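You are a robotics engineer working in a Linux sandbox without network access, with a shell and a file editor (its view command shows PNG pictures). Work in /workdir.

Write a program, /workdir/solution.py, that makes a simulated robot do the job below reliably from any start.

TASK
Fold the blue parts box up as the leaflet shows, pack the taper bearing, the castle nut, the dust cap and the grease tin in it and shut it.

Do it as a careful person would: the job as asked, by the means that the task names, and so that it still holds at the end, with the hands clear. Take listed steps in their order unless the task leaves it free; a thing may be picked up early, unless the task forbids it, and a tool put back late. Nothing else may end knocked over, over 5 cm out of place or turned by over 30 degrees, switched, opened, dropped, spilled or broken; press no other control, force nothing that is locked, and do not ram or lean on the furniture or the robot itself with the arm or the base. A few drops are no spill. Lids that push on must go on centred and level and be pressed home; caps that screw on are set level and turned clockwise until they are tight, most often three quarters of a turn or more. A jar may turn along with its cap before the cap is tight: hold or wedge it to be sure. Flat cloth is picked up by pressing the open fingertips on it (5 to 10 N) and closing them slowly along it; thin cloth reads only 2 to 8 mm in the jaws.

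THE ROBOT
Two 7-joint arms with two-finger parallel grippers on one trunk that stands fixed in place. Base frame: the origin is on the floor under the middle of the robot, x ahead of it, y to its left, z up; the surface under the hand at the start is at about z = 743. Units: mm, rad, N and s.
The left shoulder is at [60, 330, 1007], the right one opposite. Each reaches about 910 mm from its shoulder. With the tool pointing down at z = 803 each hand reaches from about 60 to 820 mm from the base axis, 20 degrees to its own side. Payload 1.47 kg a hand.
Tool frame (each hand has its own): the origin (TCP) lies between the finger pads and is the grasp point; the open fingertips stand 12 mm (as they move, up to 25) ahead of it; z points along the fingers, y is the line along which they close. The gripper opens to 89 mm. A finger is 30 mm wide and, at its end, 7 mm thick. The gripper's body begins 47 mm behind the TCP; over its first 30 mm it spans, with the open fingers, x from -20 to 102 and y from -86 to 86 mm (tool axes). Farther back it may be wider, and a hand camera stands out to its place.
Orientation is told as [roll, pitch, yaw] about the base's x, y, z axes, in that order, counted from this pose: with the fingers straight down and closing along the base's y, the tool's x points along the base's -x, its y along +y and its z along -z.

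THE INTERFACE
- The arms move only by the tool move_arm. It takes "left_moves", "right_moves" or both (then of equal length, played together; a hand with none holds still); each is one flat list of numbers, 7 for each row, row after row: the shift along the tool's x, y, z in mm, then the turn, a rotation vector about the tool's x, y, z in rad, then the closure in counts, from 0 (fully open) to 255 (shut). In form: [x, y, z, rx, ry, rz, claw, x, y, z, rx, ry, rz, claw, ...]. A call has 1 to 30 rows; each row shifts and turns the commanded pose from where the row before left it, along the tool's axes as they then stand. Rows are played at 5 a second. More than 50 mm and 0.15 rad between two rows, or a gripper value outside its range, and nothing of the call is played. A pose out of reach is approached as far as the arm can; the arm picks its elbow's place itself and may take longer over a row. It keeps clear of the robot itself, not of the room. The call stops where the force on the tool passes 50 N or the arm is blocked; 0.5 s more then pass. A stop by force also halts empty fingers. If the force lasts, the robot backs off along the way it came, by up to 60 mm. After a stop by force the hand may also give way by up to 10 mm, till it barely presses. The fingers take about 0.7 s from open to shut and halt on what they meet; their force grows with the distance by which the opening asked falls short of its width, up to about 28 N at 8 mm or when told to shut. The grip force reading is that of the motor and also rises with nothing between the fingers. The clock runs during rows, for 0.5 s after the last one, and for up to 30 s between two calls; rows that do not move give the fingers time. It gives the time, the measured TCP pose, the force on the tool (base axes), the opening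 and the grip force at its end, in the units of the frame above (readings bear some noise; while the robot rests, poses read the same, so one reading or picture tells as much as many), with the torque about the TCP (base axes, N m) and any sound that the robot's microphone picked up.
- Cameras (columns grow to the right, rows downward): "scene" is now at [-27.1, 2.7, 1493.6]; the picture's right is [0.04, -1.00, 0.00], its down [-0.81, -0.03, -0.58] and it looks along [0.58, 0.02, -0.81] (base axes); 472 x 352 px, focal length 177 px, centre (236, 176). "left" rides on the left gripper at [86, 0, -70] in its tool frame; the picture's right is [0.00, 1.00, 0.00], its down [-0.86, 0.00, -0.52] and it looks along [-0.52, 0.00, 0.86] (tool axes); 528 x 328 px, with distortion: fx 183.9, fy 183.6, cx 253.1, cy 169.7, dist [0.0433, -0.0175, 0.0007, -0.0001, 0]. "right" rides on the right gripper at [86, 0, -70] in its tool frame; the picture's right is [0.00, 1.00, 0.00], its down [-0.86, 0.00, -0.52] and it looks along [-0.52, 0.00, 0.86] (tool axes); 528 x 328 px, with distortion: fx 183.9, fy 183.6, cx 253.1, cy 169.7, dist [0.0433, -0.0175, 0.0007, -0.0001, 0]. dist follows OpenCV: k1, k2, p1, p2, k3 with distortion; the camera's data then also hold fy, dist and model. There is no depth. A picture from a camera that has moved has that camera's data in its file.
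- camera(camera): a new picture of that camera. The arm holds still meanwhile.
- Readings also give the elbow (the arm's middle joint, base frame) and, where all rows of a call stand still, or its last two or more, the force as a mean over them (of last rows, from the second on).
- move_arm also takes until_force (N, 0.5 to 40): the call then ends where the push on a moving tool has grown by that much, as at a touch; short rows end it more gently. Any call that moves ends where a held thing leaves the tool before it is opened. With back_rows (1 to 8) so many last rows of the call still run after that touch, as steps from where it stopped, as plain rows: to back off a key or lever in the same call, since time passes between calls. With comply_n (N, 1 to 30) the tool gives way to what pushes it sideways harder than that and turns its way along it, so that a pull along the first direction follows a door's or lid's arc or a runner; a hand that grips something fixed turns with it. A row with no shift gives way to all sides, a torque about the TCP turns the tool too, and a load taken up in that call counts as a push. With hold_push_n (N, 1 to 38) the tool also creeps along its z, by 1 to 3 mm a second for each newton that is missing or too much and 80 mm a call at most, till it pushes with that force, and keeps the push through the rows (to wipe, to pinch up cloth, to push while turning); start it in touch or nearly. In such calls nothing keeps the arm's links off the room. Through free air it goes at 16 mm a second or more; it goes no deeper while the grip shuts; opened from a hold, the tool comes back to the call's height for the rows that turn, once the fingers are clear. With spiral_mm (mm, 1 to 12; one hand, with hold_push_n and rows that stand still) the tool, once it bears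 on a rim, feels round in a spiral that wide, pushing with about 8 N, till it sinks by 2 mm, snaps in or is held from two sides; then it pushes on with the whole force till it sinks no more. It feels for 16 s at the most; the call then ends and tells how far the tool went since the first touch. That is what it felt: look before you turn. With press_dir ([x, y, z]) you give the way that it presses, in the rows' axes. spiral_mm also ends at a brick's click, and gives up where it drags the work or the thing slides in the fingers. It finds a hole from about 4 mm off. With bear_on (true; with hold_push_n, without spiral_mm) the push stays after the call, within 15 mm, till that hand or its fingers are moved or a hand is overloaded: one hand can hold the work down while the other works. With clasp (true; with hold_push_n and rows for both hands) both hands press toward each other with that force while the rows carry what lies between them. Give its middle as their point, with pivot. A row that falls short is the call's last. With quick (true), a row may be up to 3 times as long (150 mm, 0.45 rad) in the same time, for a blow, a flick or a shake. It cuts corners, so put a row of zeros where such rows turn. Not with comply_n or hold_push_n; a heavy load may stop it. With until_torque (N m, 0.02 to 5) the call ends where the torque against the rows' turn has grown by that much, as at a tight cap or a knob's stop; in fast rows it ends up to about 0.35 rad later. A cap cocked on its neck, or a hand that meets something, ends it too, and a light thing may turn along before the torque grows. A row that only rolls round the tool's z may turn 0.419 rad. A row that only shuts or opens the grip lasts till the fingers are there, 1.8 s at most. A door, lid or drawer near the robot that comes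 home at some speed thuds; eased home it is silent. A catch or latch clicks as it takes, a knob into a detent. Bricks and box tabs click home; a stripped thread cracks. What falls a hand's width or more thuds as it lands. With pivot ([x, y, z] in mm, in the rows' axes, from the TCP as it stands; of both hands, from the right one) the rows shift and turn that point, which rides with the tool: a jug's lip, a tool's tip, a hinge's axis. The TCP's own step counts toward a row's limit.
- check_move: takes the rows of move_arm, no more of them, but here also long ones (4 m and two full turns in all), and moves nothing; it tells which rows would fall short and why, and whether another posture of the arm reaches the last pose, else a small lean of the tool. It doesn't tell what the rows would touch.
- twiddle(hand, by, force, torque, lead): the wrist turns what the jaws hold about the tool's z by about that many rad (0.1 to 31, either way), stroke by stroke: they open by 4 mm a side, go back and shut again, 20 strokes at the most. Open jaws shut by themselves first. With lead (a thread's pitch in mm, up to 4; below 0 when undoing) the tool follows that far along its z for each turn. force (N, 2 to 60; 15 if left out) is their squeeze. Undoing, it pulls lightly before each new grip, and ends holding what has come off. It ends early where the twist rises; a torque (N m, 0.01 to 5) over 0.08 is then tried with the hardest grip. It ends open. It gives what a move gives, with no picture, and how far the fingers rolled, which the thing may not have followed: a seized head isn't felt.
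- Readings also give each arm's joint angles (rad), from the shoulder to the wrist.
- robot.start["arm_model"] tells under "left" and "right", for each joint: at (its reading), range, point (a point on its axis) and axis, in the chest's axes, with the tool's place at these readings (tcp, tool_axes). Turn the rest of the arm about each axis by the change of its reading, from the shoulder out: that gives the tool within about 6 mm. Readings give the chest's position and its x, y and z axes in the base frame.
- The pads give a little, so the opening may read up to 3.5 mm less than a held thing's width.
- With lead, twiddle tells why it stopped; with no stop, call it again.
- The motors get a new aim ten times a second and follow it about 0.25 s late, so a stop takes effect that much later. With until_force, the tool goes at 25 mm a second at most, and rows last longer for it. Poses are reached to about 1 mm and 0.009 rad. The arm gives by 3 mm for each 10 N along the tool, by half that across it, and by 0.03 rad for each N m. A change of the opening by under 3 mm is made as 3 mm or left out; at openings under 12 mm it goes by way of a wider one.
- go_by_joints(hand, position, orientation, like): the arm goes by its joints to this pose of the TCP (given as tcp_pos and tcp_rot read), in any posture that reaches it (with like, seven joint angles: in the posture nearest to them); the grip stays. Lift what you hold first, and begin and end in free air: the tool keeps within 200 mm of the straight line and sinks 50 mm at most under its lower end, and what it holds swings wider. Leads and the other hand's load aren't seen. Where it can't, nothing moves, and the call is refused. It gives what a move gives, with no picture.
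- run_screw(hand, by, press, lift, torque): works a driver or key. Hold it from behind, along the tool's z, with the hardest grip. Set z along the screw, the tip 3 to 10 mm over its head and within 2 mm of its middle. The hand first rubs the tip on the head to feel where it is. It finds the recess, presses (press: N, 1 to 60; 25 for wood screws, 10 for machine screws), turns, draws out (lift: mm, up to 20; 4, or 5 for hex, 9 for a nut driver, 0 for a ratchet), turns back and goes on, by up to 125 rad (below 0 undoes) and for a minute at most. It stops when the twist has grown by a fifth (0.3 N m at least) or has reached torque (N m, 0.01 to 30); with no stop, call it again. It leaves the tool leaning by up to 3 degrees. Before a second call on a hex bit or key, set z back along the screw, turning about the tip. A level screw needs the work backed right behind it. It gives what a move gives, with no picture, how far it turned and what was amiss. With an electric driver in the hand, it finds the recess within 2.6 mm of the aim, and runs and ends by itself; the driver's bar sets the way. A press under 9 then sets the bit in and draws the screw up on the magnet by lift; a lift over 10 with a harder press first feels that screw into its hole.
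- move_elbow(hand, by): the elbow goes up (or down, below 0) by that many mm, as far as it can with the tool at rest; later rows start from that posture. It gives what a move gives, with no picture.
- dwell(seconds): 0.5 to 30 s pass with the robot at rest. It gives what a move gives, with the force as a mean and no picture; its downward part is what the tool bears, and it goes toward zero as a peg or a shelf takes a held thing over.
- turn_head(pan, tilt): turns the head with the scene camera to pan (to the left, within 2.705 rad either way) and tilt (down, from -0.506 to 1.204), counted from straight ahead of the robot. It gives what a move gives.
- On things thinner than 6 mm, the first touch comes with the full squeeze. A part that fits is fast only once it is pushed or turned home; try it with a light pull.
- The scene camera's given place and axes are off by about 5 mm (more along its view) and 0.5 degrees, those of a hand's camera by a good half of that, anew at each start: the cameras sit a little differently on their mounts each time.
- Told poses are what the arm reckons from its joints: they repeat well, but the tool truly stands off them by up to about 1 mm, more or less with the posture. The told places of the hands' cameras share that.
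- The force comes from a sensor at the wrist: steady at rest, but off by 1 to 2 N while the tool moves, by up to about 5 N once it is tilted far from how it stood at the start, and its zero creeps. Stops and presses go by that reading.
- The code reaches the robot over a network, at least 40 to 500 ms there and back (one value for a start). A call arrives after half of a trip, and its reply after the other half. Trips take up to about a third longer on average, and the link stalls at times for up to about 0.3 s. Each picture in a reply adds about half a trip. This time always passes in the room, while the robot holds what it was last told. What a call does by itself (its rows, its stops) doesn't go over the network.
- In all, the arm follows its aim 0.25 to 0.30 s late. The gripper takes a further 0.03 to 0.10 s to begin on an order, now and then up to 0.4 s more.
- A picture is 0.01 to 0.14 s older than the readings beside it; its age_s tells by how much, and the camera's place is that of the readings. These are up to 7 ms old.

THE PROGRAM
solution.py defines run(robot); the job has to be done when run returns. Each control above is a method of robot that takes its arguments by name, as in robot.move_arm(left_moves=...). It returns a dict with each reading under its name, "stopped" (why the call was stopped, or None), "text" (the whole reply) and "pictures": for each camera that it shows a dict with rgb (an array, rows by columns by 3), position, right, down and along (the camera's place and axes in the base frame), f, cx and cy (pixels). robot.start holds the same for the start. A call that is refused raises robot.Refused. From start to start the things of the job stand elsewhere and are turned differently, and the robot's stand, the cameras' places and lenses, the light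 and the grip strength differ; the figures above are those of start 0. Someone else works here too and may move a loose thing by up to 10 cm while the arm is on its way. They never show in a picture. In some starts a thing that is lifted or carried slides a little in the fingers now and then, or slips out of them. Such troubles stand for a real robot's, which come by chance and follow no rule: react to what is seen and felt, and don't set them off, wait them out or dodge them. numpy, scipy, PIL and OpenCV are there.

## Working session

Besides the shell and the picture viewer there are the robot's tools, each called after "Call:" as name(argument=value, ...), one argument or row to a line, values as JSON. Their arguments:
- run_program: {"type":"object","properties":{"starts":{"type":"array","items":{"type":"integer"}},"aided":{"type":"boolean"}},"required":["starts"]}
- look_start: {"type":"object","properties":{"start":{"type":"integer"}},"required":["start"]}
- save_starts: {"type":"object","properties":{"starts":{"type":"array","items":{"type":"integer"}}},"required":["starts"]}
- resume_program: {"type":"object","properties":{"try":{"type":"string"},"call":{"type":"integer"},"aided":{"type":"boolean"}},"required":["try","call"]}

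Start 0 reads:
time: 0.0
left_tcp_pos: [400.2, 232.1, 1083.1]
left_tcp_rot: [0.0, 0.0, 0.0]
left_ft_force: [0.0, 0.0, 0.0]
left_ft_torque: [0.0, 0.0, 0.0]
left_opening: 88.9
left_grip_force: 0.0
left_joint angles: [1.22, -0.59, -0.682, 2.098, -0.36, 1.525, -2.499]
left_elbow: [46.2, 463.0, 1273.0]
right_tcp_pos: [462.0, -207.1, 996.4]
right_tcp_rot: [0.002, -0.002, 0.0]
right_ft_force: [0.0, 0.0, 0.0]
right_ft_torque: [0.0, 0.0, 0.0]
right_opening: 88.9
right_grip_force: 0.0
right_joint angles: [1.681, -0.581, -1.15, 2.122, -0.545, 1.318, -2.393]
right_elbow: [123.0, -467.0, 1263.9]
chest position: [-0.1, 0.1, 1007.0]
chest axes: [[1.0, 0.0004, 0.0], [-0.0004, 1.0, 0.0], [0.0, 0.0, 1.0]]
head pan, tilt: [0.037, 0.948]
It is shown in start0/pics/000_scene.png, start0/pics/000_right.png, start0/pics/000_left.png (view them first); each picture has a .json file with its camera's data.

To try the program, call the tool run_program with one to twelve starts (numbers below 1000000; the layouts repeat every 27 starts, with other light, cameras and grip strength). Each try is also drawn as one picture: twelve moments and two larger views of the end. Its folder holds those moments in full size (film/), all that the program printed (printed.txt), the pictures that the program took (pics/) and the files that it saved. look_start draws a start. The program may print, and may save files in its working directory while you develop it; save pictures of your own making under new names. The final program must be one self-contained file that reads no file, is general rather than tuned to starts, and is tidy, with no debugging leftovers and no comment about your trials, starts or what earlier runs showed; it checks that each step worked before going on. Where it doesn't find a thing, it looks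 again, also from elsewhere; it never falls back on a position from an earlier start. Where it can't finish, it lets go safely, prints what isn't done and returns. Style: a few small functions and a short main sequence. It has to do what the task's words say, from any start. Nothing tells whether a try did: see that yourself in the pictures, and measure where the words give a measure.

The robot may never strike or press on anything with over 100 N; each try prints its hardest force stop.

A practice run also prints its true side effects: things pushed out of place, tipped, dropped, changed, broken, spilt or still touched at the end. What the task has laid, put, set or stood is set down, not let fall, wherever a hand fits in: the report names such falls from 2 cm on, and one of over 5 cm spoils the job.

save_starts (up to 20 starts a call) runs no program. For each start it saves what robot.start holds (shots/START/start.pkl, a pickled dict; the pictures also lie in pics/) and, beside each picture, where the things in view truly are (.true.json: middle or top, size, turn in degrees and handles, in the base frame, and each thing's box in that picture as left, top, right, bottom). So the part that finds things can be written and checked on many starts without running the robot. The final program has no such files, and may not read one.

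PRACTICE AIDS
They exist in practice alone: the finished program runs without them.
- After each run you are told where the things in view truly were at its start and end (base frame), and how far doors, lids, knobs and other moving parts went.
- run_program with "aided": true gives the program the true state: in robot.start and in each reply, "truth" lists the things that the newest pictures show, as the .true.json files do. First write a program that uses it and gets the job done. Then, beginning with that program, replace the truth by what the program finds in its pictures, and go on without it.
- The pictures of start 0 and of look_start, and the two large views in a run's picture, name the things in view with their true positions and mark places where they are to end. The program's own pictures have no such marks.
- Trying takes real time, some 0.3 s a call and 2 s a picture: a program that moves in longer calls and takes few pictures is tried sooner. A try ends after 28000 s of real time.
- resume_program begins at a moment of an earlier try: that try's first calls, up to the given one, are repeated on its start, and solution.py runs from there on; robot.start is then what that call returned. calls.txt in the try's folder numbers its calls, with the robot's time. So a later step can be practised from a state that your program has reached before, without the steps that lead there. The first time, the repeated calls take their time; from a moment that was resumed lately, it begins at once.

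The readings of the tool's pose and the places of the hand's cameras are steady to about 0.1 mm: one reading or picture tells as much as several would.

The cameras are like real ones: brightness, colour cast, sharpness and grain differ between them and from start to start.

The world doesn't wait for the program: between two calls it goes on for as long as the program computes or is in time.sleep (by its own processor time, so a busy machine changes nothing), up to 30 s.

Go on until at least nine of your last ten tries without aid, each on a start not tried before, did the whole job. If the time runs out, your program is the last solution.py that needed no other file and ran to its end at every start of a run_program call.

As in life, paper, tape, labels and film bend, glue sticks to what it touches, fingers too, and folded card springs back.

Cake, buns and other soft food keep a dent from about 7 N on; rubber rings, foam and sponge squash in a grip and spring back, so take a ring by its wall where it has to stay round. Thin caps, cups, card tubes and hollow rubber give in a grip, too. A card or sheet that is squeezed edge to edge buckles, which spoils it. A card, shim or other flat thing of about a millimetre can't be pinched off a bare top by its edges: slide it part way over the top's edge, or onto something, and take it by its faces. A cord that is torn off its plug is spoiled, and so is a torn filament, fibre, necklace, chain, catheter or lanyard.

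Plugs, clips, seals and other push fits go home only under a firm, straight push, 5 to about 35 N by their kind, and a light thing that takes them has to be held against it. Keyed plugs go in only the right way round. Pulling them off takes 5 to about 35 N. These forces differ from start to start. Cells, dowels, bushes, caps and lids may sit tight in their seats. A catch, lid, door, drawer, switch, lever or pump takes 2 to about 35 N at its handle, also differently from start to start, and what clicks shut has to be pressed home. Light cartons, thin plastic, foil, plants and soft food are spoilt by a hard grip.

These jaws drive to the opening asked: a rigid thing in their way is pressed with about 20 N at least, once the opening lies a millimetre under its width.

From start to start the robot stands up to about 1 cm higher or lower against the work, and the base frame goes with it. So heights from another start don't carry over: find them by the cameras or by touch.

```bash
cd /workdir && ls -laR . | head -60 && cat start0/pics/*.json && nproc && free -g
```

```text
.:
total 16
drwxr-xr-x  4 agent agent 4096 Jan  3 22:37 .
drwxr-xr-x 22 root  root  4096 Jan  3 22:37 ..
drwxr-xr-x  2 agent agent 4096 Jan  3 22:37 pics
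drwxr-xr-x  3 agent agent 4096 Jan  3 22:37 start0

./pics:
total 8
drwxr-xr-x 2 agent agent 4096 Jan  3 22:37 .
drwxr-xr-x 4 agent agent 4096 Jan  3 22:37 ..

./start0:
total 12
drwxr-xr-x 3 agent agent 4096 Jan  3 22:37 .
drwxr-xr-x 4 agent agent 4096 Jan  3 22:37 ..
drwxr-xr-x 2 agent agent 4096 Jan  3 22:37 pics

./start0/pics:
total 768
drwxr-xr-x 2 agent agent   4096 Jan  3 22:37 .
drwxr-xr-x 3 agent agent   4096 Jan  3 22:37 ..
-rw-r--r-- 1 agent agent    271 Jan  1  1970 000_left.json
-rw-r--r-- 1 agent agent 254756 Jan  1  1970 000_left.png
-rw-r--r-- 1 agent agent    273 Jan  1  1970 000_right.json
-rw-r--r-- 1 agent agent 228162 Jan  1  1970 000_right.png
-rw-r--r-- 1 agent agent    194 Jan  1  1970 000_scene.json
-rw-r--r-- 1 agent agent 276204 Jan  1  1970 000_scene.png
{"position": [313.6, 232.6, 1154.2], "right": [0.0005, 1.0, 0.001], "down": [0.8564, -0.0009, 0.5163], "along": [0.5163, 0.0005, -0.8564], "f": 183.9, "cx": 253.1, "cy": 169.7, "fy": 183.6, "dist": [0.0433, -0.0175, 0.0007, -0.0001, 0], "model": "radial", "age_s": 0.048}{"position": [374.9, -206.9, 1067.1], "right": [0.0013, 1.0, 0.0025], "down": [0.8553, -0.0023, 0.5181], "along": [0.5181, 0.0015, -0.8553], "f": 183.9, "cx": 253.1, "cy": 169.7, "fy": 183.6, "dist": [0.0433, -0.0175, 0.0007, -0.0001, 0], "model": "radial", "age_s": 0.033}{"position": [-27.1, 2.7, 1493.6], "right": [0.0366, -0.9993, 0.0], "down": [-0.8113, -0.0297, -0.5839], "along": [0.5835, 0.0214, -0.8118], "f": 176.9, "cx": 236.0, "cy": 176.0, "age_s": 0.049}2
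               total        used        free      shared  buff/cache   available
Mem:               3           0           3           0           0           3
Swap:              0           0           0
```

View /workdir/start0/pics/000_scene.png

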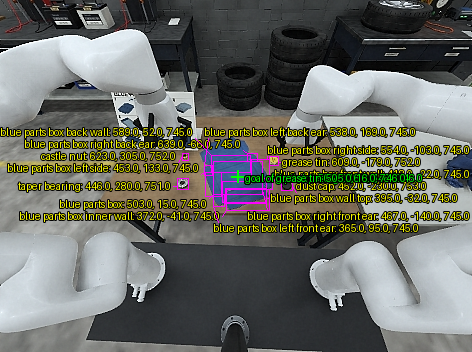

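View /workdir/start0/pics/000_right.png

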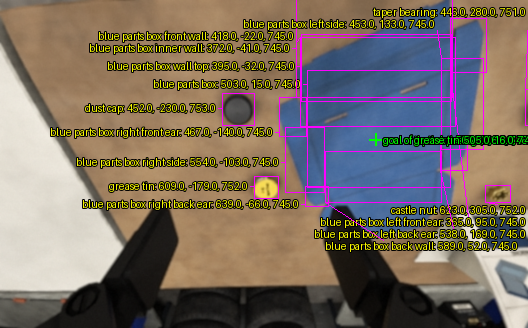

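View /workdir/start0/pics/000_left.png

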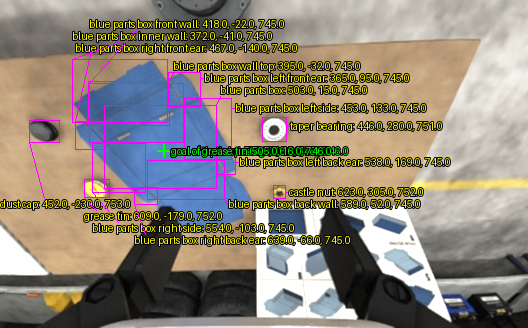

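Call:
save_starts(
  starts=[0,1,2,3,4,5,6,7,8,9,10,11,12,13,14,15,16,17,18,19],
)

```text
shots/0: start.pkl, pics/000_scene.true.json, pics/000_right.true.json, pics/000_left.true.json
shots/1: start.pkl, pics/000_scene.true.json, pics/000_right.true.json, pics/000_left.true.json
shots/2: start.pkl, pics/000_scene.true.json, pics/000_right.true.json, pics/000_left.true.json
shots/3: start.pkl, pics/000_scene.true.json, pics/000_right.true.json, pics/000_left.true.json
shots/4: start.pkl, pics/000_scene.true.json, pics/000_right.true.json, pics/000_left.true.json
shots/5: start.pkl, pics/000_scene.true.json, pics/000_right.true.json, pics/000_left.true.json
shots/6: start.pkl, pics/000_scene.true.json, pics/000_right.true.json, pics/000_left.true.json
shots/7: start.pkl, pics/000_scene.true.json, pics/000_right.true.json, pics/000_left.true.json
shots/8: start.pkl, pics/000_scene.true.json, pics/000_right.true.json, pics/000_left.true.json
shots/9: start.pkl, pics/000_scene.true.json, pics/000_right.true.json, pics/000_left.true.json
shots/10: start.pkl, pics/000_scene.true.json, pics/000_right.true.json, pics/000_left.true.json
shots/11: start.pkl, pics/000_scene.true.json, pics/000_right.true.json, pics/000_left.true.json
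shots/12: start.pkl, pics/000_scene.true.json, pics/000_right.true.json, pics/000_left.true.json
shots/13: start.pkl, pics/000_scene.true.json, pics/000_right.true.json, pics/000_left.true.json
shots/14: start.pkl, pics/000_scene.true.json, pics/000_right.true.json, pics/000_left.true.json
shots/15: start.pkl, pics/000_scene.true.json, pics/000_right.true.json, pics/000_left.true.json
shots/16: start.pkl, pics/000_scene.true.json, pics/000_right.true.json, pics/000_left.true.json
shots/17: start.pkl, pics/000_scene.true.json, pics/000_right.true.json, pics/000_left.true.json
shots/18: start.pkl, pics/000_scene.true.json, pics/000_right.true.json, pics/000_left.true.json
shots/19: start.pkl, pics/000_scene.true.json, pics/000_right.true.json, pics/000_left.true.json
```

```bash
cd /workdir && ls -R shots/0 && python3 -c "
import json
d=json.load(open('shots/0/pics/000_scene.true.json'))
print(type(d))
for x in (d if isinstance(d,list) else d.items()): print(x)
import pickle
s=pickle.load(open('shots/0/start.pkl','rb'))
for k,v in s.items():
    if k!='pictures': print(k,':',v)
for k,v in s['pictures'].items(): print(k,{a:(b if a!='rgb' else b.shape) for a,b in v.items()})
"; python3 --version; pip list 2>/dev/null
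```

```text
shots/0:
pics
start.pkl

shots/0/pics:
000_left.json
000_left.png
000_left.true.json
000_right.json
000_right.png
000_right.true.json
000_scene.json
000_scene.png
000_scene.true.json
<class 'dict'>
('time_s', 0.0)
('things', [{'name': 'blue parts box', 'centre': [503.0, 15.0, 745.0], 'size': [213.0, 143.0, 3.0], 'yaw': -67.0, 'tilt': 0, 'foot_top_z': [743.0, 746.0], 'box': [213, 161, 262, 194]}, {'name': 'taper bearing', 'centre': [446.0, 280.0, 751.0], 'size': [52.0, 52.0, 16.0], 'yaw': 170.0, 'tilt': 0, 'foot_top_z': [743.0, 759.0], 'box': [177, 178, 188, 189]}, {'name': 'blue parts box inside', 'top': [505.0, 16.0, 746.0], 'size': [186.0, 106.0], 'yaw': -67.0}, {'name': 'castle nut', 'centre': [623.0, 305.0, 752.0], 'size': [33.0, 35.0, 18.0], 'yaw': -115.0, 'tilt': 0, 'foot_top_z': [743.0, 761.0], 'box': [182, 153, 188, 160]}, {'name': 'dust cap', 'centre': [452.0, -230.0, 753.0], 'size': [51.0, 51.0, 18.0], 'yaw': -72.0, 'tilt': 0, 'foot_top_z': [743.0, 762.0], 'box': [281, 181, 292, 190]}, {'name': 'grease tin', 'centre': [609.0, -179.0, 752.0], 'size': [50.0, 50.0, 18.0], 'yaw': 7.0, 'tilt': 0, 'foot_top_z': [743.0, 761.0], 'box': [269, 156, 278, 165]}, {'name': 'blue parts box right front ear', 'centre': [467.0, -140.0, 745.0], 'handles': [[446.0, -145.0, 745.0]], 'moves': 'turns', 'axis': [-0.4, 0.92, 0.0], 'pivot': [492.0, -130.0, 745.0], 'now': -0.0, 'shut_open': [90.0, 0.0], 'box': [262, 178, 272, 189]}, {'name': 'blue parts box right side', 'centre': [554.0, -103.0, 745.0], 'moves': 'turns', 'axis': [-0.92, -0.4, 0.0], 'pivot': [546.0, -83.0, 745.0], 'now': 0.0, 'shut_open': [90.0, 0.0], 'box': [251, 159, 269, 180]}, {'name': 'blue parts box wall top', 'centre': [395.0, -32.0, 745.0], 'moves': 'turns', 'axis': [-0.4, 0.92, 0.0], 'pivot': [398.0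, -30.0, 745.0], 'now': -0.0, 'shut_open': [90.0, 0.0], 'box': [225, 188, 266, 203]}, {'name': 'blue parts box inner wall', 'centre': [372.0, -41.0, 745.0], 'handles': [[360.0, -47.0, 745.0]], 'moves': 'turns', 'axis': [-0.4, 0.92, 0.0], 'pivot': [392.0, -33.0, 745.0], 'now': 0.0, 'shut_open': [90.0, 0.0], 'box': [226, 189, 269, 210]}, {'name': 'blue parts box front wall', 'centre': [418.0, -22.0, 745.0], 'moves': 'turns', 'axis': [-0.4, 0.92, 0.0], 'pivot': [438.0, -13.0, 745.0], 'now': -0.0, 'shut_open': [90.0, 0.0], 'box': [222, 181, 266, 202]}, {'name': 'blue parts box right back ear', 'centre': [639.0, -66.0, 745.0], 'handles': [[654.0, -55.0, 745.0]], 'moves': 'turns', 'axis': [0.4, -0.92, 0.0], 'pivot': [617.0, -76.0, 745.0], 'now': 0.0, 'shut_open': [90.0, 0.0], 'box': [247, 153, 257, 161]}, {'name': 'blue parts box left side', 'centre': [453.0, 133.0, 745.0], 'moves': 'turns', 'axis': [0.92, 0.4, 0.0], 'pivot': [461.0, 113.0, 745.0], 'now': 0.0, 'shut_open': [90.0, 0.0], 'box': [205, 172, 221, 196]}, {'name': 'blue parts box left front ear', 'centre': [365.0, 95.0, 745.0], 'handles': [[349.0, 78.0, 745.0]], 'moves': 'turns', 'axis': [-0.4, 0.92, 0.0], 'pivot': [390.0, 106.0, 745.0], 'now': -0.0, 'shut_open': [90.0, 0.0], 'box': [213, 194, 224, 206]}, {'name': 'blue parts box left back ear', 'centre': [538.0, 169.0, 745.0], 'handles': [[558.0, 168.0, 745.0]], 'moves': 'turns', 'axis': [0.4, -0.92, 0.0], 'pivot': [515.0, 160.0, 745.0], 'now': 0.0, 'shut_open': [90.0, 0.0], 'box': [204, 165, 212, 175]}, {'name': 'blue parts box back wall', 'centre': [589.0, 52.0, 745.0], 'moves': 'turns', 'axis': [0.4, -0.92, 0.0], 'pivot': [569.0, 43.0, 745.0], 'now': -0.0, 'shut_open': [90.0, 0.0], 'box': [211, 155, 250, 172]}])
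stopped : None
text : time: 0.0
left_tcp_pos: [400.2, 232.1, 1083.1]
left_tcp_rot: [0.0, 0.0, 0.0]
left_ft_force: [0.0, 0.0, 0.0]
left_ft_torque: [0.0, 0.0, 0.0]
left_opening: 88.9
left_grip_force: 0.0
left_joint angles: [1.22, -0.59, -0.682, 2.098, -0.36, 1.525, -2.499]
left_elbow: [46.2, 463.0, 1273.0]
right_tcp_pos: [462.0, -207.1, 996.4]
right_tcp_rot: [0.002, -0.002, 0.0]
right_ft_force: [0.0, 0.0, 0.0]
right_ft_torque: [0.0, 0.0, 0.0]
right_opening: 88.9
right_grip_force: 0.0
right_joint angles: [1.681, -0.581, -1.15, 2.122, -0.545, 1.318, -2.393]
right_elbow: [123.0, -467.0, 1263.9]
chest position: [-0.1, 0.1, 1007.0]
chest axes: [[1.0, 0.0004, 0.0], [-0.0004, 1.0, 0.0], [0.0, 0.0, 1.0]]
head pan, tilt: [0.037, 0.948]
time : 0.0
left_tcp_pos : [400.2, 232.1, 1083.1]
left_tcp_rot : [0.0, 0.0, 0.0]
left_ft_force : [0.0, 0.0, 0.0]
left_ft_torque : [0.0, 0.0, 0.0]
left_opening : 88.9
left_grip_force : 0.0
left_joint angles : [1.22, -0.59, -0.682, 2.098, -0.36, 1.525, -2.499]
left_elbow : [46.2, 463.0, 1273.0]
right_tcp_pos : [462.0, -207.1, 996.4]
right_tcp_rot : [0.002, -0.002, 0.0]
right_ft_force : [0.0, 0.0, 0.0]
right_ft_torque : [0.0, 0.0, 0.0]
right_opening : 88.9
right_grip_force : 0.0
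right_joint angles : [1.681, -0.581, -1.15, 2.122, -0.545, 1.318, -2.393]
right_elbow : [123.0, -467.0, 1263.9]
chest position : [-0.1, 0.1, 1007.0]
chest axes : [[1.0, 0.0004, 0.0], [-0.0004, 1.0, 0.0], [0.0, 0.0, 1.0]]
head pan, tilt : [0.037, 0.948]
arm_model : {'left': {'at': [1.21929, -0.5901, -0.68225, 2.09841, -0.35884, 1.52542, -2.49879], 'range': [[-3.05433, 3.05433], [-2.02458, 2.05949], [-3.05433, 3.05433], [-0.05236, 3.15905], [-3.05433, 3.05433], [-1.65806, 3.10669], [-3.05433, 3.05433]], 'point': [[60.0, 330.0, 0.0], [60.0, 330.0, 0.0], [3.9, 483.1, 243.5], [46.6, 462.7, 266.1], [339.5, 277.5, 323.1], [339.5, 277.5, 323.1], [400.3, 232.0, 226.1]], 'axis': [[0.0, 0.0, -1.0], [0.9388, 0.3444, 0.0], [0.1916, -0.5224, -0.8309], [0.5483, 0.7592, -0.3509], [-0.7998, 0.5985, 0.0452], [0.5991, 0.8006, 0.0], [-0.0001, 0.0001, 1.0]], 'slides': [False, False, False, False, False, False, False], 'tcp': [400.3, 231.9, 76.3], 'tool_axes': [[-1.0, -0.0004, -0.0001], [-0.0004, 1.0, -0.0001], [0.0001, -0.0001, -1.0]]}, 'right': {'at': [1.68005, -0.58207, -1.15087, 2.12284, -0.54489, 1.3186, -2.39267], 'range': [[-3.05433, 3.05433], [-2.02458, 2.05949], [-3.05433, 3.05433], [-0.05236, 3.15905], [-3.05433, 3.05433], [-1.65806, 3.10669], [-3.05433, 3.05433]], 'point': [[60.0, -330.0, 0.0], [60.0, -330.0, 0.0], [77.6, -490.1, 244.8], [123.3, -467.1, 256.5], [405.7, -259.5, 236.1], [405.7, -259.5, 236.1], [461.6, -207.6, 139.3]], 'axis': [[0.0, 0.0, 1.0], [-0.994, -0.1091, 0.0], [0.06, -0.5464, 0.8353], [-0.4884, 0.7138, 0.502], [0.7098, 0.6596, -0.2472], [-0.6808, 0.7325, -0.0003], [0.002, 0.0014, -1.0]], 'slides': [False, False, False, False, False, False, False], 'tcp': [461.9, -207.4, -10.5], 'tool_axes': [[-1.0, 0.0, -0.002], [0.0, 1.0, 0.0014], [0.002, 0.0014, -1.0]]}}
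scene {'position': array([ -27.1,    2.7, 1493.6]), 'right': array([ 0.0366, -0.9993,  0.    ]), 'down': array([-0.8113, -0.0297, -0.5839]), 'along': array([ 0.5835,  0.0214, -0.8118]), 'f': 176.9, 'cx': 236.0, 'cy': 176.0, 'age_s': 0.049, 'rgb': (352, 472, 3)}
right {'position': array([ 374.9, -206.9, 1067.1]), 'right': array([0.0013, 1.    , 0.0025]), 'down': array([ 0.8553, -0.0023,  0.5181]), 'along': array([ 0.5181,  0.0015, -0.8553]), 'f': 183.9, 'cx': 253.1, 'cy': 169.7, 'fy': 183.6, 'dist': array([ 0.0433, -0.0175,  0.0007, -0.0001,  0.    ]), 'model': 'radial', 'age_s': 0.033, 'rgb': (328, 528, 3)}
left {'position': array([ 313.6,  232.6, 1154.2]), 'right': array([5.e-04, 1.e+00, 1.e-03]), 'down': array([ 0.8564, -0.0009,  0.5163]), 'along': array([ 5.163e-01,  5.000e-04, -8.564e-01]), 'f': 183.9, 'cx': 253.1, 'cy': 169.7, 'fy': 183.6, 'dist': array([ 0.0433, -0.0175,  0.0007, -0.0001,  0.    ]), 'model': 'radial', 'age_s': 0.048, 'rgb': (328, 528, 3)}
Python 3.13.15
```

Call:
save_starts(
  starts=[20,21,22,23,24,25,26],
)

```text
shots/20: start.pkl, pics/000_scene.true.json, pics/000_right.true.json, pics/000_left.true.json
shots/21: start.pkl, pics/000_scene.true.json, pics/000_right.true.json, pics/000_left.true.json
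shots/22: start.pkl, pics/000_scene.true.json, pics/000_right.true.json, pics/000_left.true.json
shots/23: start.pkl, pics/000_scene.true.json, pics/000_right.true.json, pics/000_left.true.json
shots/24: start.pkl, pics/000_scene.true.json, pics/000_right.true.json, pics/000_left.true.json
shots/25: start.pkl, pics/000_scene.true.json, pics/000_right.true.json, pics/000_left.true.json
shots/26: start.pkl, pics/000_scene.true.json, pics/000_right.true.json, pics/000_left.true.json
```

```bash
cd /workdir && mkdir -p dev && python3 -c "
import json
for s in range(27):
    T={}
    for c in ['scene','left','right']:
        d=json.load(open(f'shots/{s}/pics/000_{c}.true.json'))
        for t in d['things']: T[t['name']]=t
    print(s,[ (n,t['centre'],t.get('size'),t.get('yaw')) for n,t in T.items() if 'size' in t and 'centre' in t])
    if s==0 or s==1:
        for n,t in T.items(): print('   ',t)
        print([k for k in d])
"
python3 -c "
from PIL import Image
ims=[Image.open(f'/workdir/shots/0/pics/000_{c}.png') for c in ['scene','left','right']]
for c,i in zip(['scene','left','right'],ims):
    i.resize((i.width*3,i.height*3),Image.LANCZOS).save(f'/workdir/dev/s0_{c}.png')
"
```

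```text
0 [('blue parts box', [503.0, 15.0, 745.0], [213.0, 143.0, 3.0], -67.0), ('taper bearing', [446.0, 280.0, 751.0], [52.0, 52.0, 16.0], 170.0), ('castle nut', [623.0, 305.0, 752.0], [33.0, 35.0, 18.0], -115.0), ('dust cap', [452.0, -230.0, 753.0], [51.0, 51.0, 18.0], -72.0), ('grease tin', [609.0, -179.0, 752.0], [50.0, 50.0, 18.0], 7.0)]
    {'name': 'blue parts box', 'centre': [503.0, 15.0, 745.0], 'size': [213.0, 143.0, 3.0], 'yaw': -67.0, 'tilt': 0, 'foot_top_z': [743.0, 746.0], 'box': [307, 70, 450, 187]}
    {'name': 'taper bearing', 'centre': [446.0, 280.0, 751.0], 'size': [52.0, 52.0, 16.0], 'yaw': 170.0, 'tilt': 0, 'foot_top_z': [743.0, 759.0], 'box': [525, 89, 552, 125]}
    {'name': 'blue parts box inside', 'top': [505.0, 16.0, 746.0], 'size': [186.0, 106.0], 'yaw': -67.0}
    {'name': 'castle nut', 'centre': [623.0, 305.0, 752.0], 'size': [33.0, 35.0, 18.0], 'yaw': -115.0, 'tilt': 0, 'foot_top_z': [743.0, 761.0], 'box': [485, 185, 510, 202]}
    {'name': 'dust cap', 'centre': [452.0, -230.0, 753.0], 'size': [51.0, 51.0, 18.0], 'yaw': -72.0, 'tilt': 0, 'foot_top_z': [743.0, 762.0], 'box': [222, 93, 254, 125]}
    {'name': 'grease tin', 'centre': [609.0, -179.0, 752.0], 'size': [50.0, 50.0, 18.0], 'yaw': 7.0, 'tilt': 0, 'foot_top_z': [743.0, 761.0], 'box': [254, 176, 278, 198]}
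    {'name': 'blue parts box right front ear', 'centre': [467.0, -140.0, 745.0], 'handles': [[446.0, -145.0, 745.0]], 'moves': 'turns', 'axis': [-0.4, 0.92, 0.0], 'pivot': [492.0, -130.0, 745.0], 'now': -0.0, 'shut_open': [90.0, 0.0], 'box': [279, 97, 306, 136]}
    {'name': 'blue parts box right side', 'centre': [554.0, -103.0, 745.0], 'moves': 'turns', 'axis': [-0.92, -0.4, 0.0], 'pivot': [546.0, -83.0, 745.0], 'now': 0.0, 'shut_open': [90.0, 0.0], 'box': [285, 127, 324, 192]}
    {'name': 'blue parts box wall top', 'centre': [395.0, -32.0, 745.0], 'moves': 'turns', 'axis': [-0.4, 0.92, 0.0], 'pivot': [398.0, -30.0, 745.0], 'now': -0.0, 'shut_open': [90.0, 0.0], 'box': [301, 34, 451, 101]}
    {'name': 'blue parts box inner wall', 'centre': [372.0, -41.0, 745.0], 'handles': [[360.0, -47.0, 745.0]], 'moves': 'turns', 'axis': [-0.4, 0.92, 0.0], 'pivot': [392.0, -33.0, 745.0], 'now': 0.0, 'shut_open': [90.0, 0.0], 'box': [296, -2, 452, 97]}
    {'name': 'blue parts box front wall', 'centre': [418.0, -22.0, 745.0], 'moves': 'turns', 'axis': [-0.4, 0.92, 0.0], 'pivot': [438.0, -13.0, 745.0], 'now': -0.0, 'shut_open': [90.0, 0.0], 'box': [300, 37, 455, 126]}
    {'name': 'blue parts box right back ear', 'centre': [639.0, -66.0, 745.0], 'handles': [[654.0, -55.0, 745.0]], 'moves': 'turns', 'axis': [0.4, -0.92, 0.0], 'pivot': [617.0, -76.0, 745.0], 'now': 0.0, 'shut_open': [90.0, 0.0], 'box': [305, 186, 328, 206]}
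    {'name': 'blue parts box left side', 'centre': [453.0, 133.0, 745.0], 'moves': 'turns', 'axis': [0.92, 0.4, 0.0], 'pivot': [461.0, 113.0, 745.0], 'now': 0.0, 'shut_open': [90.0, 0.0], 'box': [441, 58, 483, 149]}
    {'name': 'blue parts box left front ear', 'centre': [365.0, 95.0, 745.0], 'handles': [[349.0, 78.0, 745.0]], 'moves': 'turns', 'axis': [-0.4, 0.92, 0.0], 'pivot': [390.0, 106.0, 745.0], 'now': -0.0, 'shut_open': [90.0, 0.0], 'box': [450, 18, 486, 72]}
    {'name': 'blue parts box left back ear', 'centre': [538.0, 169.0, 745.0], 'handles': [[558.0, 168.0, 745.0]], 'moves': 'turns', 'axis': [0.4, -0.92, 0.0], 'pivot': [515.0, 160.0, 745.0], 'now': 0.0, 'shut_open': [90.0, 0.0], 'box': [440, 141, 467, 170]}
    {'name': 'blue parts box back wall', 'centre': [589.0, 52.0, 745.0], 'moves': 'turns', 'axis': [0.4, -0.92, 0.0], 'pivot': [569.0, 43.0, 745.0], 'now': -0.0, 'shut_open': [90.0, 0.0], 'box': [325, 151, 441, 202]}
['time_s', 'things']
1 [('blue parts box', [558.0, 178.0, 749.0], [213.0, 143.0, 3.0], -79.0), ('taper bearing', [534.0, 422.0, 756.0], [52.0, 52.0, 16.0], -64.0), ('castle nut', [640.0, 377.0, 757.0], [33.0, 35.0, 18.0], -16.0), ('dust cap', [652.0, -98.0, 757.0], [51.0, 51.0, 18.0], -64.0), ('grease tin', [760.0, -42.0, 757.0], [50.0, 50.0, 18.0], 175.0), ('leaflet', [767.0, 584.0, 881.0], [420.0, 193.0, 265.0], -78.0)]
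    {'name': 'blue parts box', 'centre': [558.0, 178.0, 749.0], 'size': [213.0, 143.0, 3.0], 'yaw': -79.0, 'tilt': 0, 'foot_top_z': [748.0, 751.0], 'box': [325, 126, 459, 206]}
    {'name': 'taper bearing', 'centre': [534.0, 422.0, 756.0], 'size': [52.0, 52.0, 16.0], 'yaw': -64.0, 'tilt': 0, 'foot_top_z': [748.0, 764.0], 'box': [500, 148, 538, 177]}
    {'name': 'blue parts box inside', 'top': [560.0, 178.0, 751.0], 'size': [186.0, 106.0], 'yaw': -79.0}
    {'name': 'castle nut', 'centre': [640.0, 377.0, 757.0], 'size': [33.0, 35.0, 18.0], 'yaw': -16.0, 'tilt': 0, 'foot_top_z': [748.0, 766.0], 'box': [453, 197, 477, 214]}
    {'name': 'dust cap', 'centre': [652.0, -98.0, 757.0], 'size': [51.0, 51.0, 18.0], 'yaw': -64.0, 'tilt': 0, 'foot_top_z': [748.0, 766.0], 'box': [231, 197, 254, 217]}
    {'name': 'grease tin', 'centre': [760.0, -42.0, 757.0], 'size': [50.0, 50.0, 18.0], 'yaw': 175.0, 'tilt': 0, 'foot_top_z': [748.0, 766.0], 'box': [256, 232, 276, 250]}
    {'name': 'blue parts box right front ear', 'centre': [488.0, 35.0, 749.0], 'handles': [[466.0, 35.0, 749.0]], 'moves': 'turns', 'axis': [-0.18, 0.98, 0.0], 'pivot': [515.0, 39.0, 749.0], 'now': -0.0, 'shut_open': [90.0, 0.0], 'box': [303, 118, 326, 152]}
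    {'name': 'blue parts box right side', 'centre': [581.0, 52.0, 749.0], 'moves': 'turns', 'axis': [-0.98, -0.18, 0.0], 'pivot': [578.0, 73.0, 749.0], 'now': 0.0, 'shut_open': [90.0, 0.0], 'box': [303, 147, 327, 207]}
    {'name': 'blue parts box left side', 'centre': [534.0, 304.0, 749.0], 'moves': 'turns', 'axis': [0.98, 0.18, 0.0], 'pivot': [538.0, 283.0, 749.0], 'now': 0.0, 'shut_open': [90.0, 0.0], 'box': [433, 122, 485, 191]}
    {'name': 'blue parts box left front ear', 'centre': [441.0, 286.0, 749.0], 'handles': [[422.0, 274.0, 749.0]], 'moves': 'turns', 'axis': [-0.18, 0.98, 0.0], 'pivot': [467.0, 292.0, 749.0], 'now': -0.0, 'shut_open': [90.0, 0.0], 'box': [458, 89, 494, 127]}
    {'name': 'blue parts box inner wall', 'centre': [418.0, 152.0, 749.0], 'handles': [[405.0, 149.0, 749.0]], 'moves': 'turns', 'axis': [-0.18, 0.98, 0.0], 'pivot': [439.0, 156.0, 749.0], 'now': 0.0, 'shut_open': [90.0, 0.0], 'box': [330, 66, 477, 119]}
    {'name': 'blue parts box wall top', 'centre': [442.0, 156.0, 749.0], 'moves': 'turns', 'axis': [-0.18, 0.98, 0.0], 'pivot': [445.0, 157.0, 749.0], 'now': -0.0, 'shut_open': [90.0, 0.0], 'box': [329, 96, 468, 123]}
    {'name': 'blue parts box front wall', 'centre': [466.0, 161.0, 749.0], 'moves': 'turns', 'axis': [-0.18, 0.98, 0.0], 'pivot': [488.0, 165.0, 749.0], 'now': -0.0, 'shut_open': [90.0, 0.0], 'box': [326, 99, 470, 146]}
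    {'name': 'blue parts box left back ear', 'centre': [626.0, 321.0, 749.0], 'handles': [[645.0, 315.0, 749.0]], 'moves': 'turns', 'axis': [0.18, -0.98, 0.0], 'pivot': [601.0, 317.0, 749.0], 'now': 0.0, 'shut_open': [90.0, 0.0], 'box': [426, 189, 454, 209]}
    {'name': 'blue parts box right back ear', 'centre': [672.0, 69.0, 749.0], 'handles': [[690.0, 77.0, 749.0]], 'moves': 'turns', 'axis': [0.18, -0.98, 0.0], 'pivot': [649.0, 64.0, 749.0], 'now': 0.0, 'shut_open': [90.0, 0.0], 'box': [306, 204, 324, 222]}
    {'name': 'leaflet', 'centre': [767.0, 584.0, 881.0], 'size': [420.0, 193.0, 265.0], 'yaw': -78.0, 'tilt': 0, 'foot_top_z': [748.0, 1013.0], 'box': [415, 210, 552, 363]}
['time_s', 'things']
2 [('blue parts box', [585.0, -35.0, 745.0], [213.0, 143.0, 3.0], -129.0), ('taper bearing', [653.0, 172.0, 751.0], [52.0, 52.0, 16.0], -28.0), ('castle nut', [631.0, 254.0, 752.0], [33.0, 35.0, 18.0], -111.0), ('dust cap', [686.0, -326.0, 753.0], [51.0, 51.0, 18.0], 88.0), ('grease tin', [498.0, -248.0, 752.0], [50.0, 50.0, 18.0], 50.0)]
3 [('blue parts box', [556.0, -136.0, 749.0], [213.0, 143.0, 3.0], -91.0), ('taper bearing', [646.0, 78.0, 755.0], [52.0, 52.0, 16.0], -157.0), ('castle nut', [415.0, 32.0, 756.0], [33.0, 35.0, 18.0], -165.0), ('dust cap', [403.0, -350.0, 756.0], [51.0, 51.0, 18.0], 156.0), ('grease tin', [575.0, -400.0, 756.0], [50.0, 50.0, 18.0], 164.0)]
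4 [('blue parts box', [573.0, 79.0, 749.0], [213.0, 143.0, 3.0], -104.0), ('taper bearing', [611.0, 325.0, 755.0], [52.0, 52.0, 16.0], -111.0), ('castle nut', [392.0, 250.0, 756.0], [33.0, 35.0, 18.0], -77.0), ('dust cap', [465.0, -144.0, 756.0], [51.0, 51.0, 18.0], 50.0), ('grease tin', [758.0, -242.0, 756.0], [50.0, 50.0, 18.0], 136.0)]
5 [('blue parts box', [549.0, 29.0, 747.0], [213.0, 143.0, 3.0], 116.0), ('taper bearing', [475.0, 227.0, 754.0], [52.0, 52.0, 16.0], 130.0), ('castle nut', [397.0, 179.0, 755.0], [33.0, 35.0, 18.0], -57.0), ('dust cap', [635.0, -215.0, 755.0], [51.0, 51.0, 18.0], 58.0), ('grease tin', [749.0, -175.0, 755.0], [50.0, 50.0, 18.0], 129.0)]
6 [('blue parts box', [552.0, 0.0, 750.0], [213.0, 143.0, 3.0], -93.0), ('taper bearing', [421.0, 198.0, 757.0], [52.0, 52.0, 16.0], -180.0), ('castle nut', [563.0, 228.0, 758.0], [33.0, 35.0, 18.0], -102.0), ('dust cap', [440.0, -204.0, 758.0], [51.0, 51.0, 18.0], 78.0), ('grease tin', [543.0, -240.0, 758.0], [50.0, 50.0, 18.0], 5.0)]
7 [('blue parts box', [494.0, -93.0, 738.0], [213.0, 143.0, 3.0], -110.0), ('taper bearing', [693.0, 131.0, 745.0], [52.0, 52.0, 16.0], 129.0), ('castle nut', [551.0, 182.0, 746.0], [33.0, 35.0, 18.0], -177.0), ('dust cap', [474.0, -337.0, 746.0], [51.0, 51.0, 18.0], 166.0), ('grease tin', [640.0, -393.0, 746.0], [50.0, 50.0, 18.0], -177.0)]
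8 [('blue parts box', [482.0, 49.0, 748.0], [213.0, 143.0, 3.0], -114.0), ('taper bearing', [515.0, 237.0, 754.0], [52.0, 52.0, 16.0], -57.0), ('castle nut', [639.0, 206.0, 755.0], [33.0, 35.0, 18.0], -116.0), ('dust cap', [685.0, -217.0, 755.0], [51.0, 51.0, 18.0], -10.0), ('grease tin', [548.0, -354.0, 755.0], [50.0, 50.0, 18.0], 138.0)]
9 [('blue parts box', [524.0, 79.0, 740.0], [213.0, 143.0, 3.0], -125.0), ('taper bearing', [498.0, 340.0, 746.0], [52.0, 52.0, 16.0], 8.0), ('castle nut', [424.0, 319.0, 747.0], [33.0, 35.0, 18.0], 132.0), ('dust cap', [490.0, -136.0, 747.0], [51.0, 51.0, 18.0], 162.0), ('grease tin', [594.0, -256.0, 747.0], [50.0, 50.0, 18.0], -133.0), ('leaflet', [893.0, 371.0, 871.0], [420.0, 193.0, 265.0], -94.0)]
10 [('blue parts box', [457.0, -6.0, 741.0], [213.0, 143.0, 3.0], -82.0), ('taper bearing', [395.0, 199.0, 748.0], [52.0, 52.0, 16.0], 149.0), ('castle nut', [522.0, 265.0, 748.0], [33.0, 35.0, 18.0], -80.0), ('dust cap', [546.0, -264.0, 749.0], [51.0, 51.0, 18.0], 8.0), ('grease tin', [637.0, -224.0, 749.0], [50.0, 50.0, 18.0], 71.0)]
11 [('blue parts box', [568.0, 88.0, 743.0], [213.0, 143.0, 3.0], -72.0), ('taper bearing', [447.0, 360.0, 750.0], [52.0, 52.0, 16.0], 149.0), ('castle nut', [535.0, 332.0, 751.0], [33.0, 35.0, 18.0], 14.0), ('dust cap', [736.0, -144.0, 751.0], [51.0, 51.0, 18.0], -67.0), ('grease tin', [605.0, -176.0, 751.0], [50.0, 50.0, 18.0], -67.0)]
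12 [('blue parts box', [473.0, -176.0, 751.0], [213.0, 143.0, 3.0], -91.0), ('taper bearing', [493.0, 88.0, 757.0], [52.0, 52.0, 16.0], -37.0), ('castle nut', [664.0, 45.0, 758.0], [33.0, 35.0, 18.0], 115.0), ('dust cap', [600.0, -386.0, 759.0], [51.0, 51.0, 18.0], 14.0), ('grease tin', [378.0, -446.0, 758.0], [50.0, 50.0, 18.0], -49.0)]
13 [('blue parts box', [515.0, 3.0, 743.0], [213.0, 143.0, 3.0], -110.0), ('taper bearing', [390.0, 279.0, 750.0], [52.0, 52.0, 16.0], 67.0), ('castle nut', [610.0, 269.0, 751.0], [33.0, 35.0, 18.0], 41.0), ('dust cap', [333.0, -181.0, 751.0], [51.0, 51.0, 18.0], 34.0), ('grease tin', [556.0, -246.0, 751.0], [50.0, 50.0, 18.0], 179.0)]
14 [('blue parts box', [540.0, -53.0, 751.0], [213.0, 143.0, 3.0], -110.0), ('taper bearing', [519.0, 209.0, 757.0], [52.0, 52.0, 16.0], 130.0), ('castle nut', [613.0, 174.0, 758.0], [33.0, 35.0, 18.0], 89.0), ('dust cap', [463.0, -249.0, 759.0], [51.0, 51.0, 18.0], 110.0), ('grease tin', [616.0, -303.0, 758.0], [50.0, 50.0, 18.0], 37.0)]
15 [('blue parts box', [553.0, 82.0, 739.0], [213.0, 143.0, 3.0], -66.0), ('taper bearing', [506.0, 316.0, 745.0], [52.0, 52.0, 16.0], 116.0), ('castle nut', [655.0, 371.0, 746.0], [33.0, 35.0, 18.0], 159.0), ('dust cap', [459.0, -169.0, 747.0], [51.0, 51.0, 18.0], -49.0), ('grease tin', [644.0, -118.0, 746.0], [50.0, 50.0, 18.0], -16.0)]
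16 [('blue parts box', [574.0, -78.0, 733.0], [213.0, 143.0, 3.0], -119.0), ('taper bearing', [604.0, 117.0, 740.0], [52.0, 52.0, 16.0], -155.0), ('castle nut', [500.0, 157.0, 740.0], [33.0, 35.0, 18.0], -162.0), ('dust cap', [467.0, -380.0, 741.0], [51.0, 51.0, 18.0], 105.0), ('grease tin', [691.0, -440.0, 741.0], [50.0, 50.0, 18.0], -73.0)]
17 [('blue parts box', [589.0, -101.0, 735.0], [213.0, 143.0, 3.0], -91.0), ('taper bearing', [478.0, 121.0, 742.0], [52.0, 52.0, 16.0], -140.0), ('castle nut', [626.0, 163.0, 743.0], [33.0, 35.0, 18.0], 149.0), ('dust cap', [493.0, -340.0, 743.0], [51.0, 51.0, 18.0], -11.0), ('grease tin', [595.0, -423.0, 743.0], [50.0, 50.0, 18.0], 12.0)]
18 [('blue parts box', [524.0, -83.0, 747.0], [213.0, 143.0, 3.0], -85.0), ('taper bearing', [783.0, 234.0, 754.0], [52.0, 52.0, 16.0], 105.0), ('castle nut', [488.0, 126.0, 755.0], [33.0, 35.0, 18.0], 178.0), ('dust cap', [576.0, -286.0, 755.0], [51.0, 51.0, 18.0], -128.0), ('grease tin', [679.0, -292.0, 755.0], [50.0, 50.0, 18.0], -104.0)]
19 [('blue parts box', [488.0, 148.0, 750.0], [213.0, 143.0, 3.0], -90.0), ('taper bearing', [361.0, 448.0, 756.0], [52.0, 52.0, 16.0], -39.0), ('castle nut', [531.0, 531.0, 757.0], [33.0, 35.0, 18.0], 180.0), ('dust cap', [460.0, -60.0, 757.0], [51.0, 51.0, 18.0], -21.0), ('grease tin', [592.0, -121.0, 757.0], [50.0, 50.0, 18.0], -97.0)]
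20 [('blue parts box', [584.0, -159.0, 736.0], [213.0, 143.0, 3.0], -94.0), ('taper bearing', [786.0, 18.0, 742.0], [52.0, 52.0, 16.0], -111.0), ('castle nut', [589.0, 116.0, 743.0], [33.0, 35.0, 18.0], -113.0), ('dust cap', [547.0, -401.0, 743.0], [51.0, 51.0, 18.0], -9.0), ('grease tin', [416.0, -367.0, 743.0], [50.0, 50.0, 18.0], 155.0)]
21 [('blue parts box', [523.0, 94.0, 738.0], [213.0, 143.0, 3.0], -112.0), ('taper bearing', [594.0, 316.0, 745.0], [52.0, 52.0, 16.0], 141.0), ('castle nut', [508.0, 346.0, 745.0], [33.0, 35.0, 18.0], 170.0), ('dust cap', [544.0, -143.0, 746.0], [51.0, 51.0, 18.0], -71.0), ('grease tin', [670.0, -182.0, 746.0], [50.0, 50.0, 18.0], -150.0)]
22 [('blue parts box', [574.0, -116.0, 735.0], [213.0, 143.0, 3.0], -126.0), ('taper bearing', [424.0, 72.0, 742.0], [52.0, 52.0, 16.0], -5.0), ('castle nut', [602.0, 94.0, 743.0], [33.0, 35.0, 18.0], -139.0), ('dust cap', [377.0, -308.0, 743.0], [51.0, 51.0, 18.0], -134.0), ('grease tin', [541.0, -463.0, 743.0], [50.0, 50.0, 18.0], 39.0)]
23 [('blue parts box', [462.0, 64.0, 748.0], [213.0, 143.0, 3.0], -127.0), ('taper bearing', [435.0, 362.0, 754.0], [52.0, 52.0, 16.0], 149.0), ('castle nut', [566.0, 299.0, 755.0], [33.0, 35.0, 18.0], 142.0), ('dust cap', [407.0, -222.0, 756.0], [51.0, 51.0, 18.0], -114.0), ('grease tin', [536.0, -295.0, 755.0], [50.0, 50.0, 18.0], 49.0)]
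24 [('blue parts box', [550.0, -168.0, 735.0], [213.0, 143.0, 3.0], -95.0), ('taper bearing', [632.0, 75.0, 741.0], [52.0, 52.0, 16.0], 69.0), ('castle nut', [710.0, 147.0, 742.0], [33.0, 35.0, 18.0], 67.0), ('dust cap', [551.0, -381.0, 742.0], [51.0, 51.0, 18.0], -115.0), ('grease tin', [418.0, -404.0, 742.0], [50.0, 50.0, 18.0], -22.0)]
25 [('blue parts box', [600.0, 6.0, 743.0], [213.0, 143.0, 3.0], -121.0), ('taper bearing', [702.0, 266.0, 749.0], [52.0, 52.0, 16.0], 110.0), ('castle nut', [730.0, 170.0, 750.0], [33.0, 35.0, 18.0], -32.0), ('dust cap', [489.0, -210.0, 751.0], [51.0, 51.0, 18.0], 165.0), ('grease tin', [613.0, -286.0, 750.0], [50.0, 50.0, 18.0], -89.0)]
26 [('blue parts box', [450.0, -141.0, 741.0], [213.0, 143.0, 3.0], -78.0), ('taper bearing', [521.0, 229.0, 747.0], [52.0, 52.0, 16.0], -34.0), ('castle nut', [402.0, 100.0, 748.0], [33.0, 35.0, 18.0], -23.0), ('dust cap', [330.0, -363.0, 749.0], [51.0, 51.0, 18.0], -2.0), ('grease tin', [510.0, -358.0, 748.0], [50.0, 50.0, 18.0], 27.0)]
```

View /workdir/dev/s0_left.png

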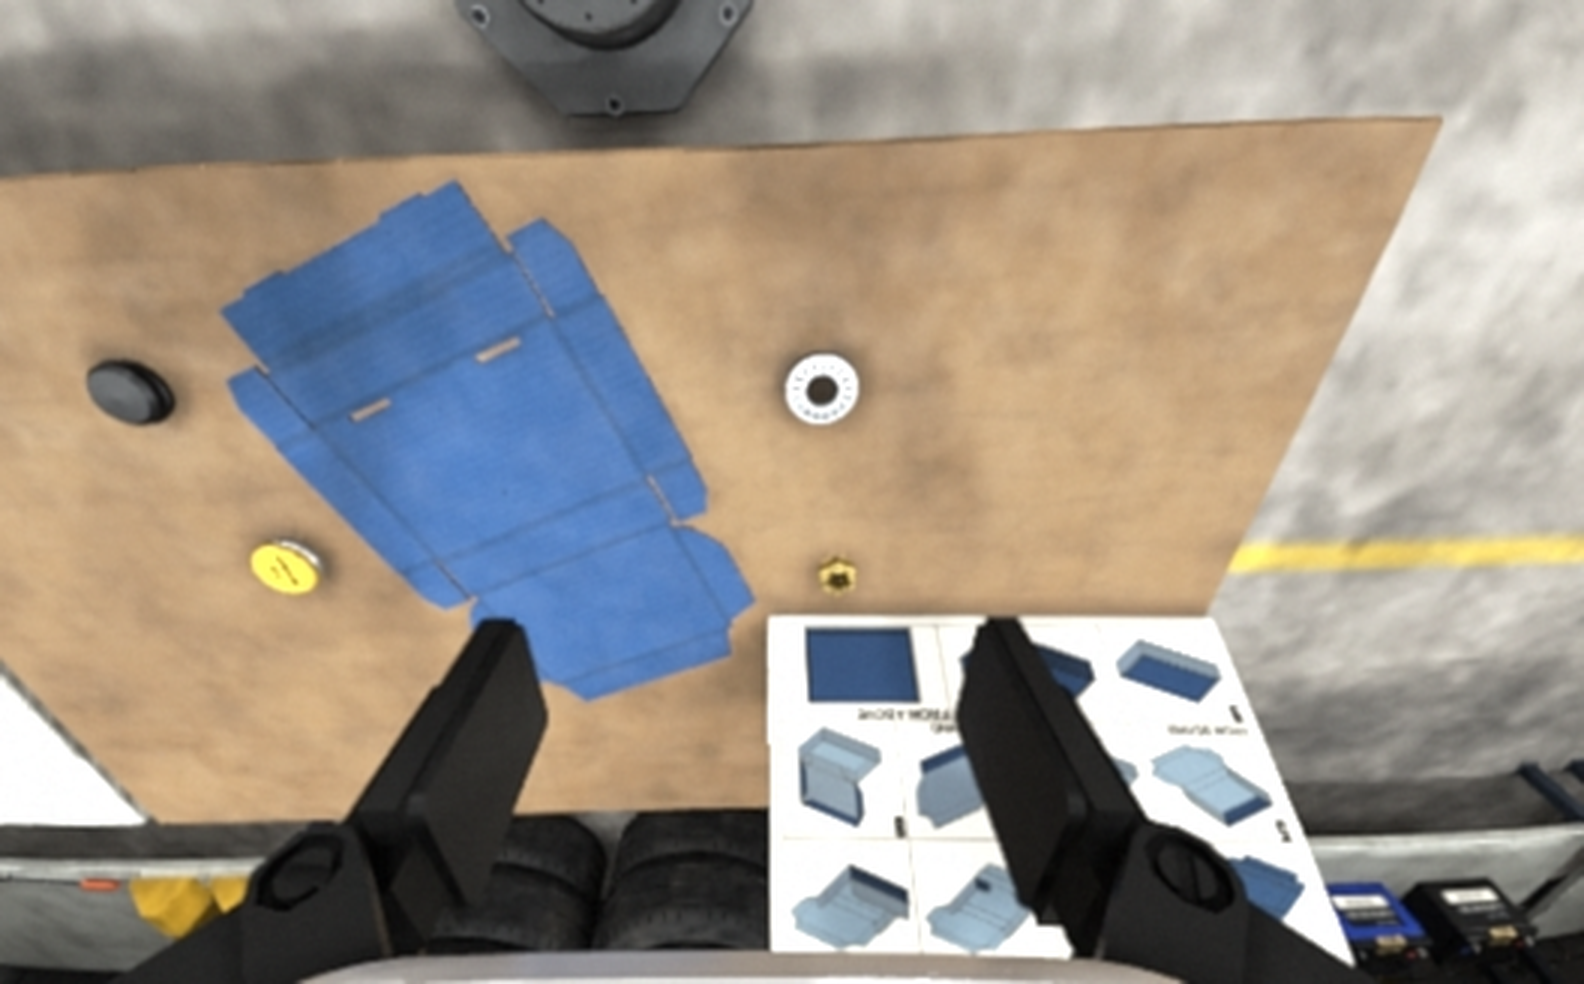

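View /workdir/dev/s0_scene.png

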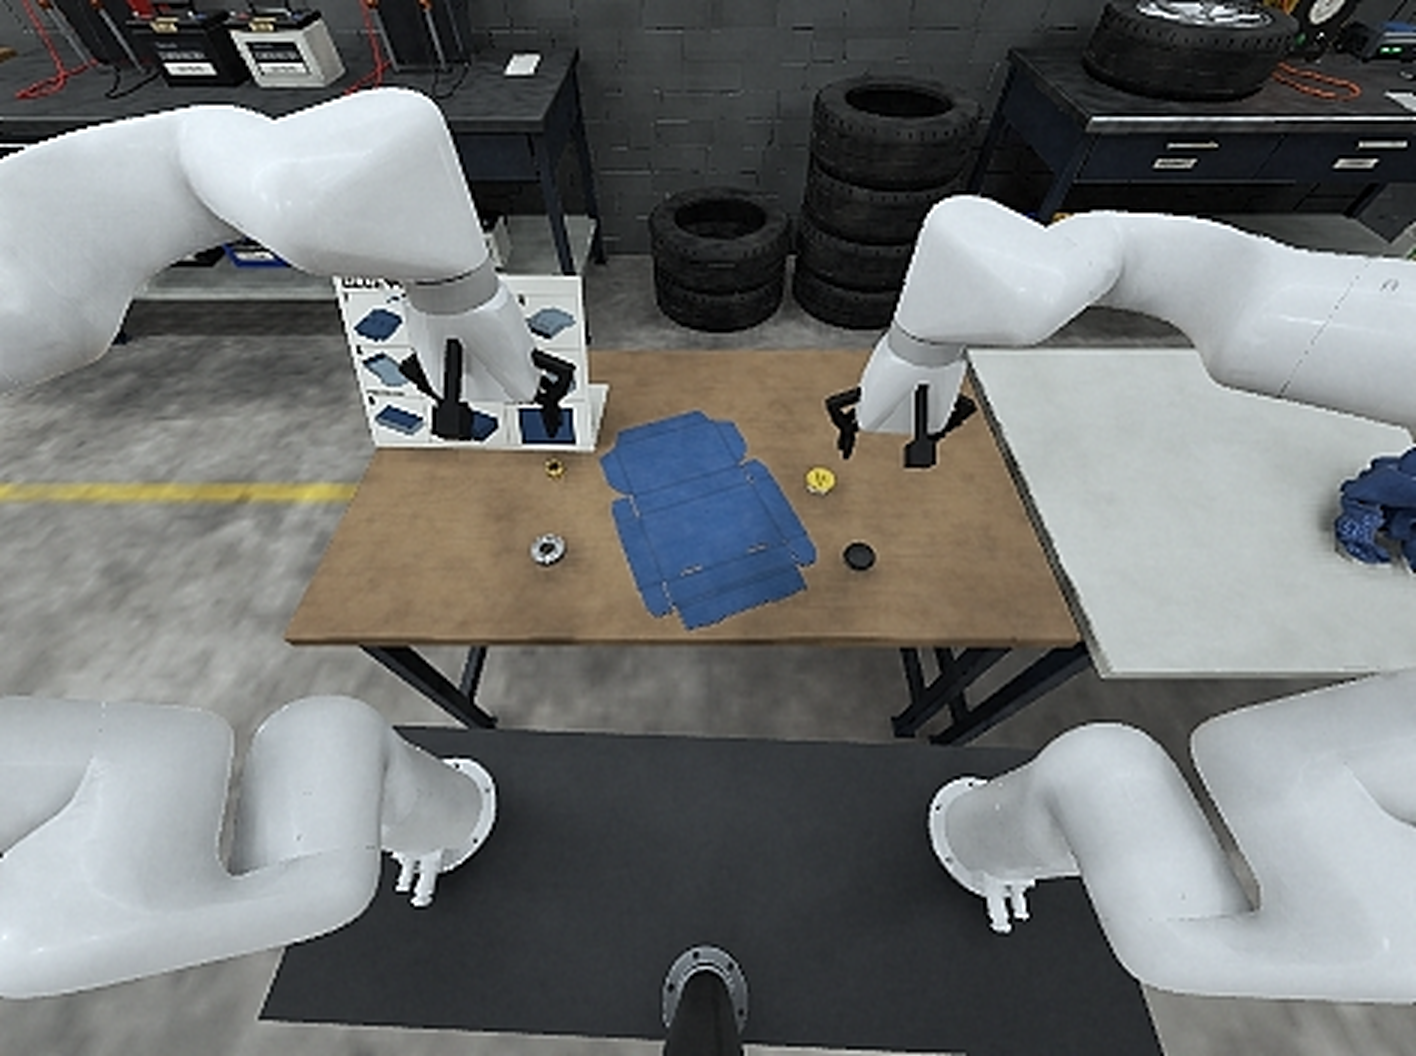

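```bash
cd /workdir && python3 -c "
from PIL import Image, ImageDraw
W,H=300,160
M=Image.new('RGB',(4*480,7*256))
for s in range(27):
    i=Image.open(f'shots/{s}/pics/000_scene.png').crop((86,70,386,230)).resize((480,256),Image.LANCZOS)
    ImageDraw.Draw(i).text((5,5),str(s),fill='red')
    M.paste(i,((s%4)*480,(s//4)*256))
M.save('dev/all_scene.png')
"; python3 -c "
import cv2,scipy,numpy; print(cv2.__version__,scipy.__version__,numpy.__version__)
try:
    import matplotlib; print('mpl')
except Exception as e: print(e)
try:
    import mujoco; print('mj')
except Exception as e: print(e)
"
```

```text
4.12.0 1.16.1 2.3.5
No module named 'matplotlib'
mj
```

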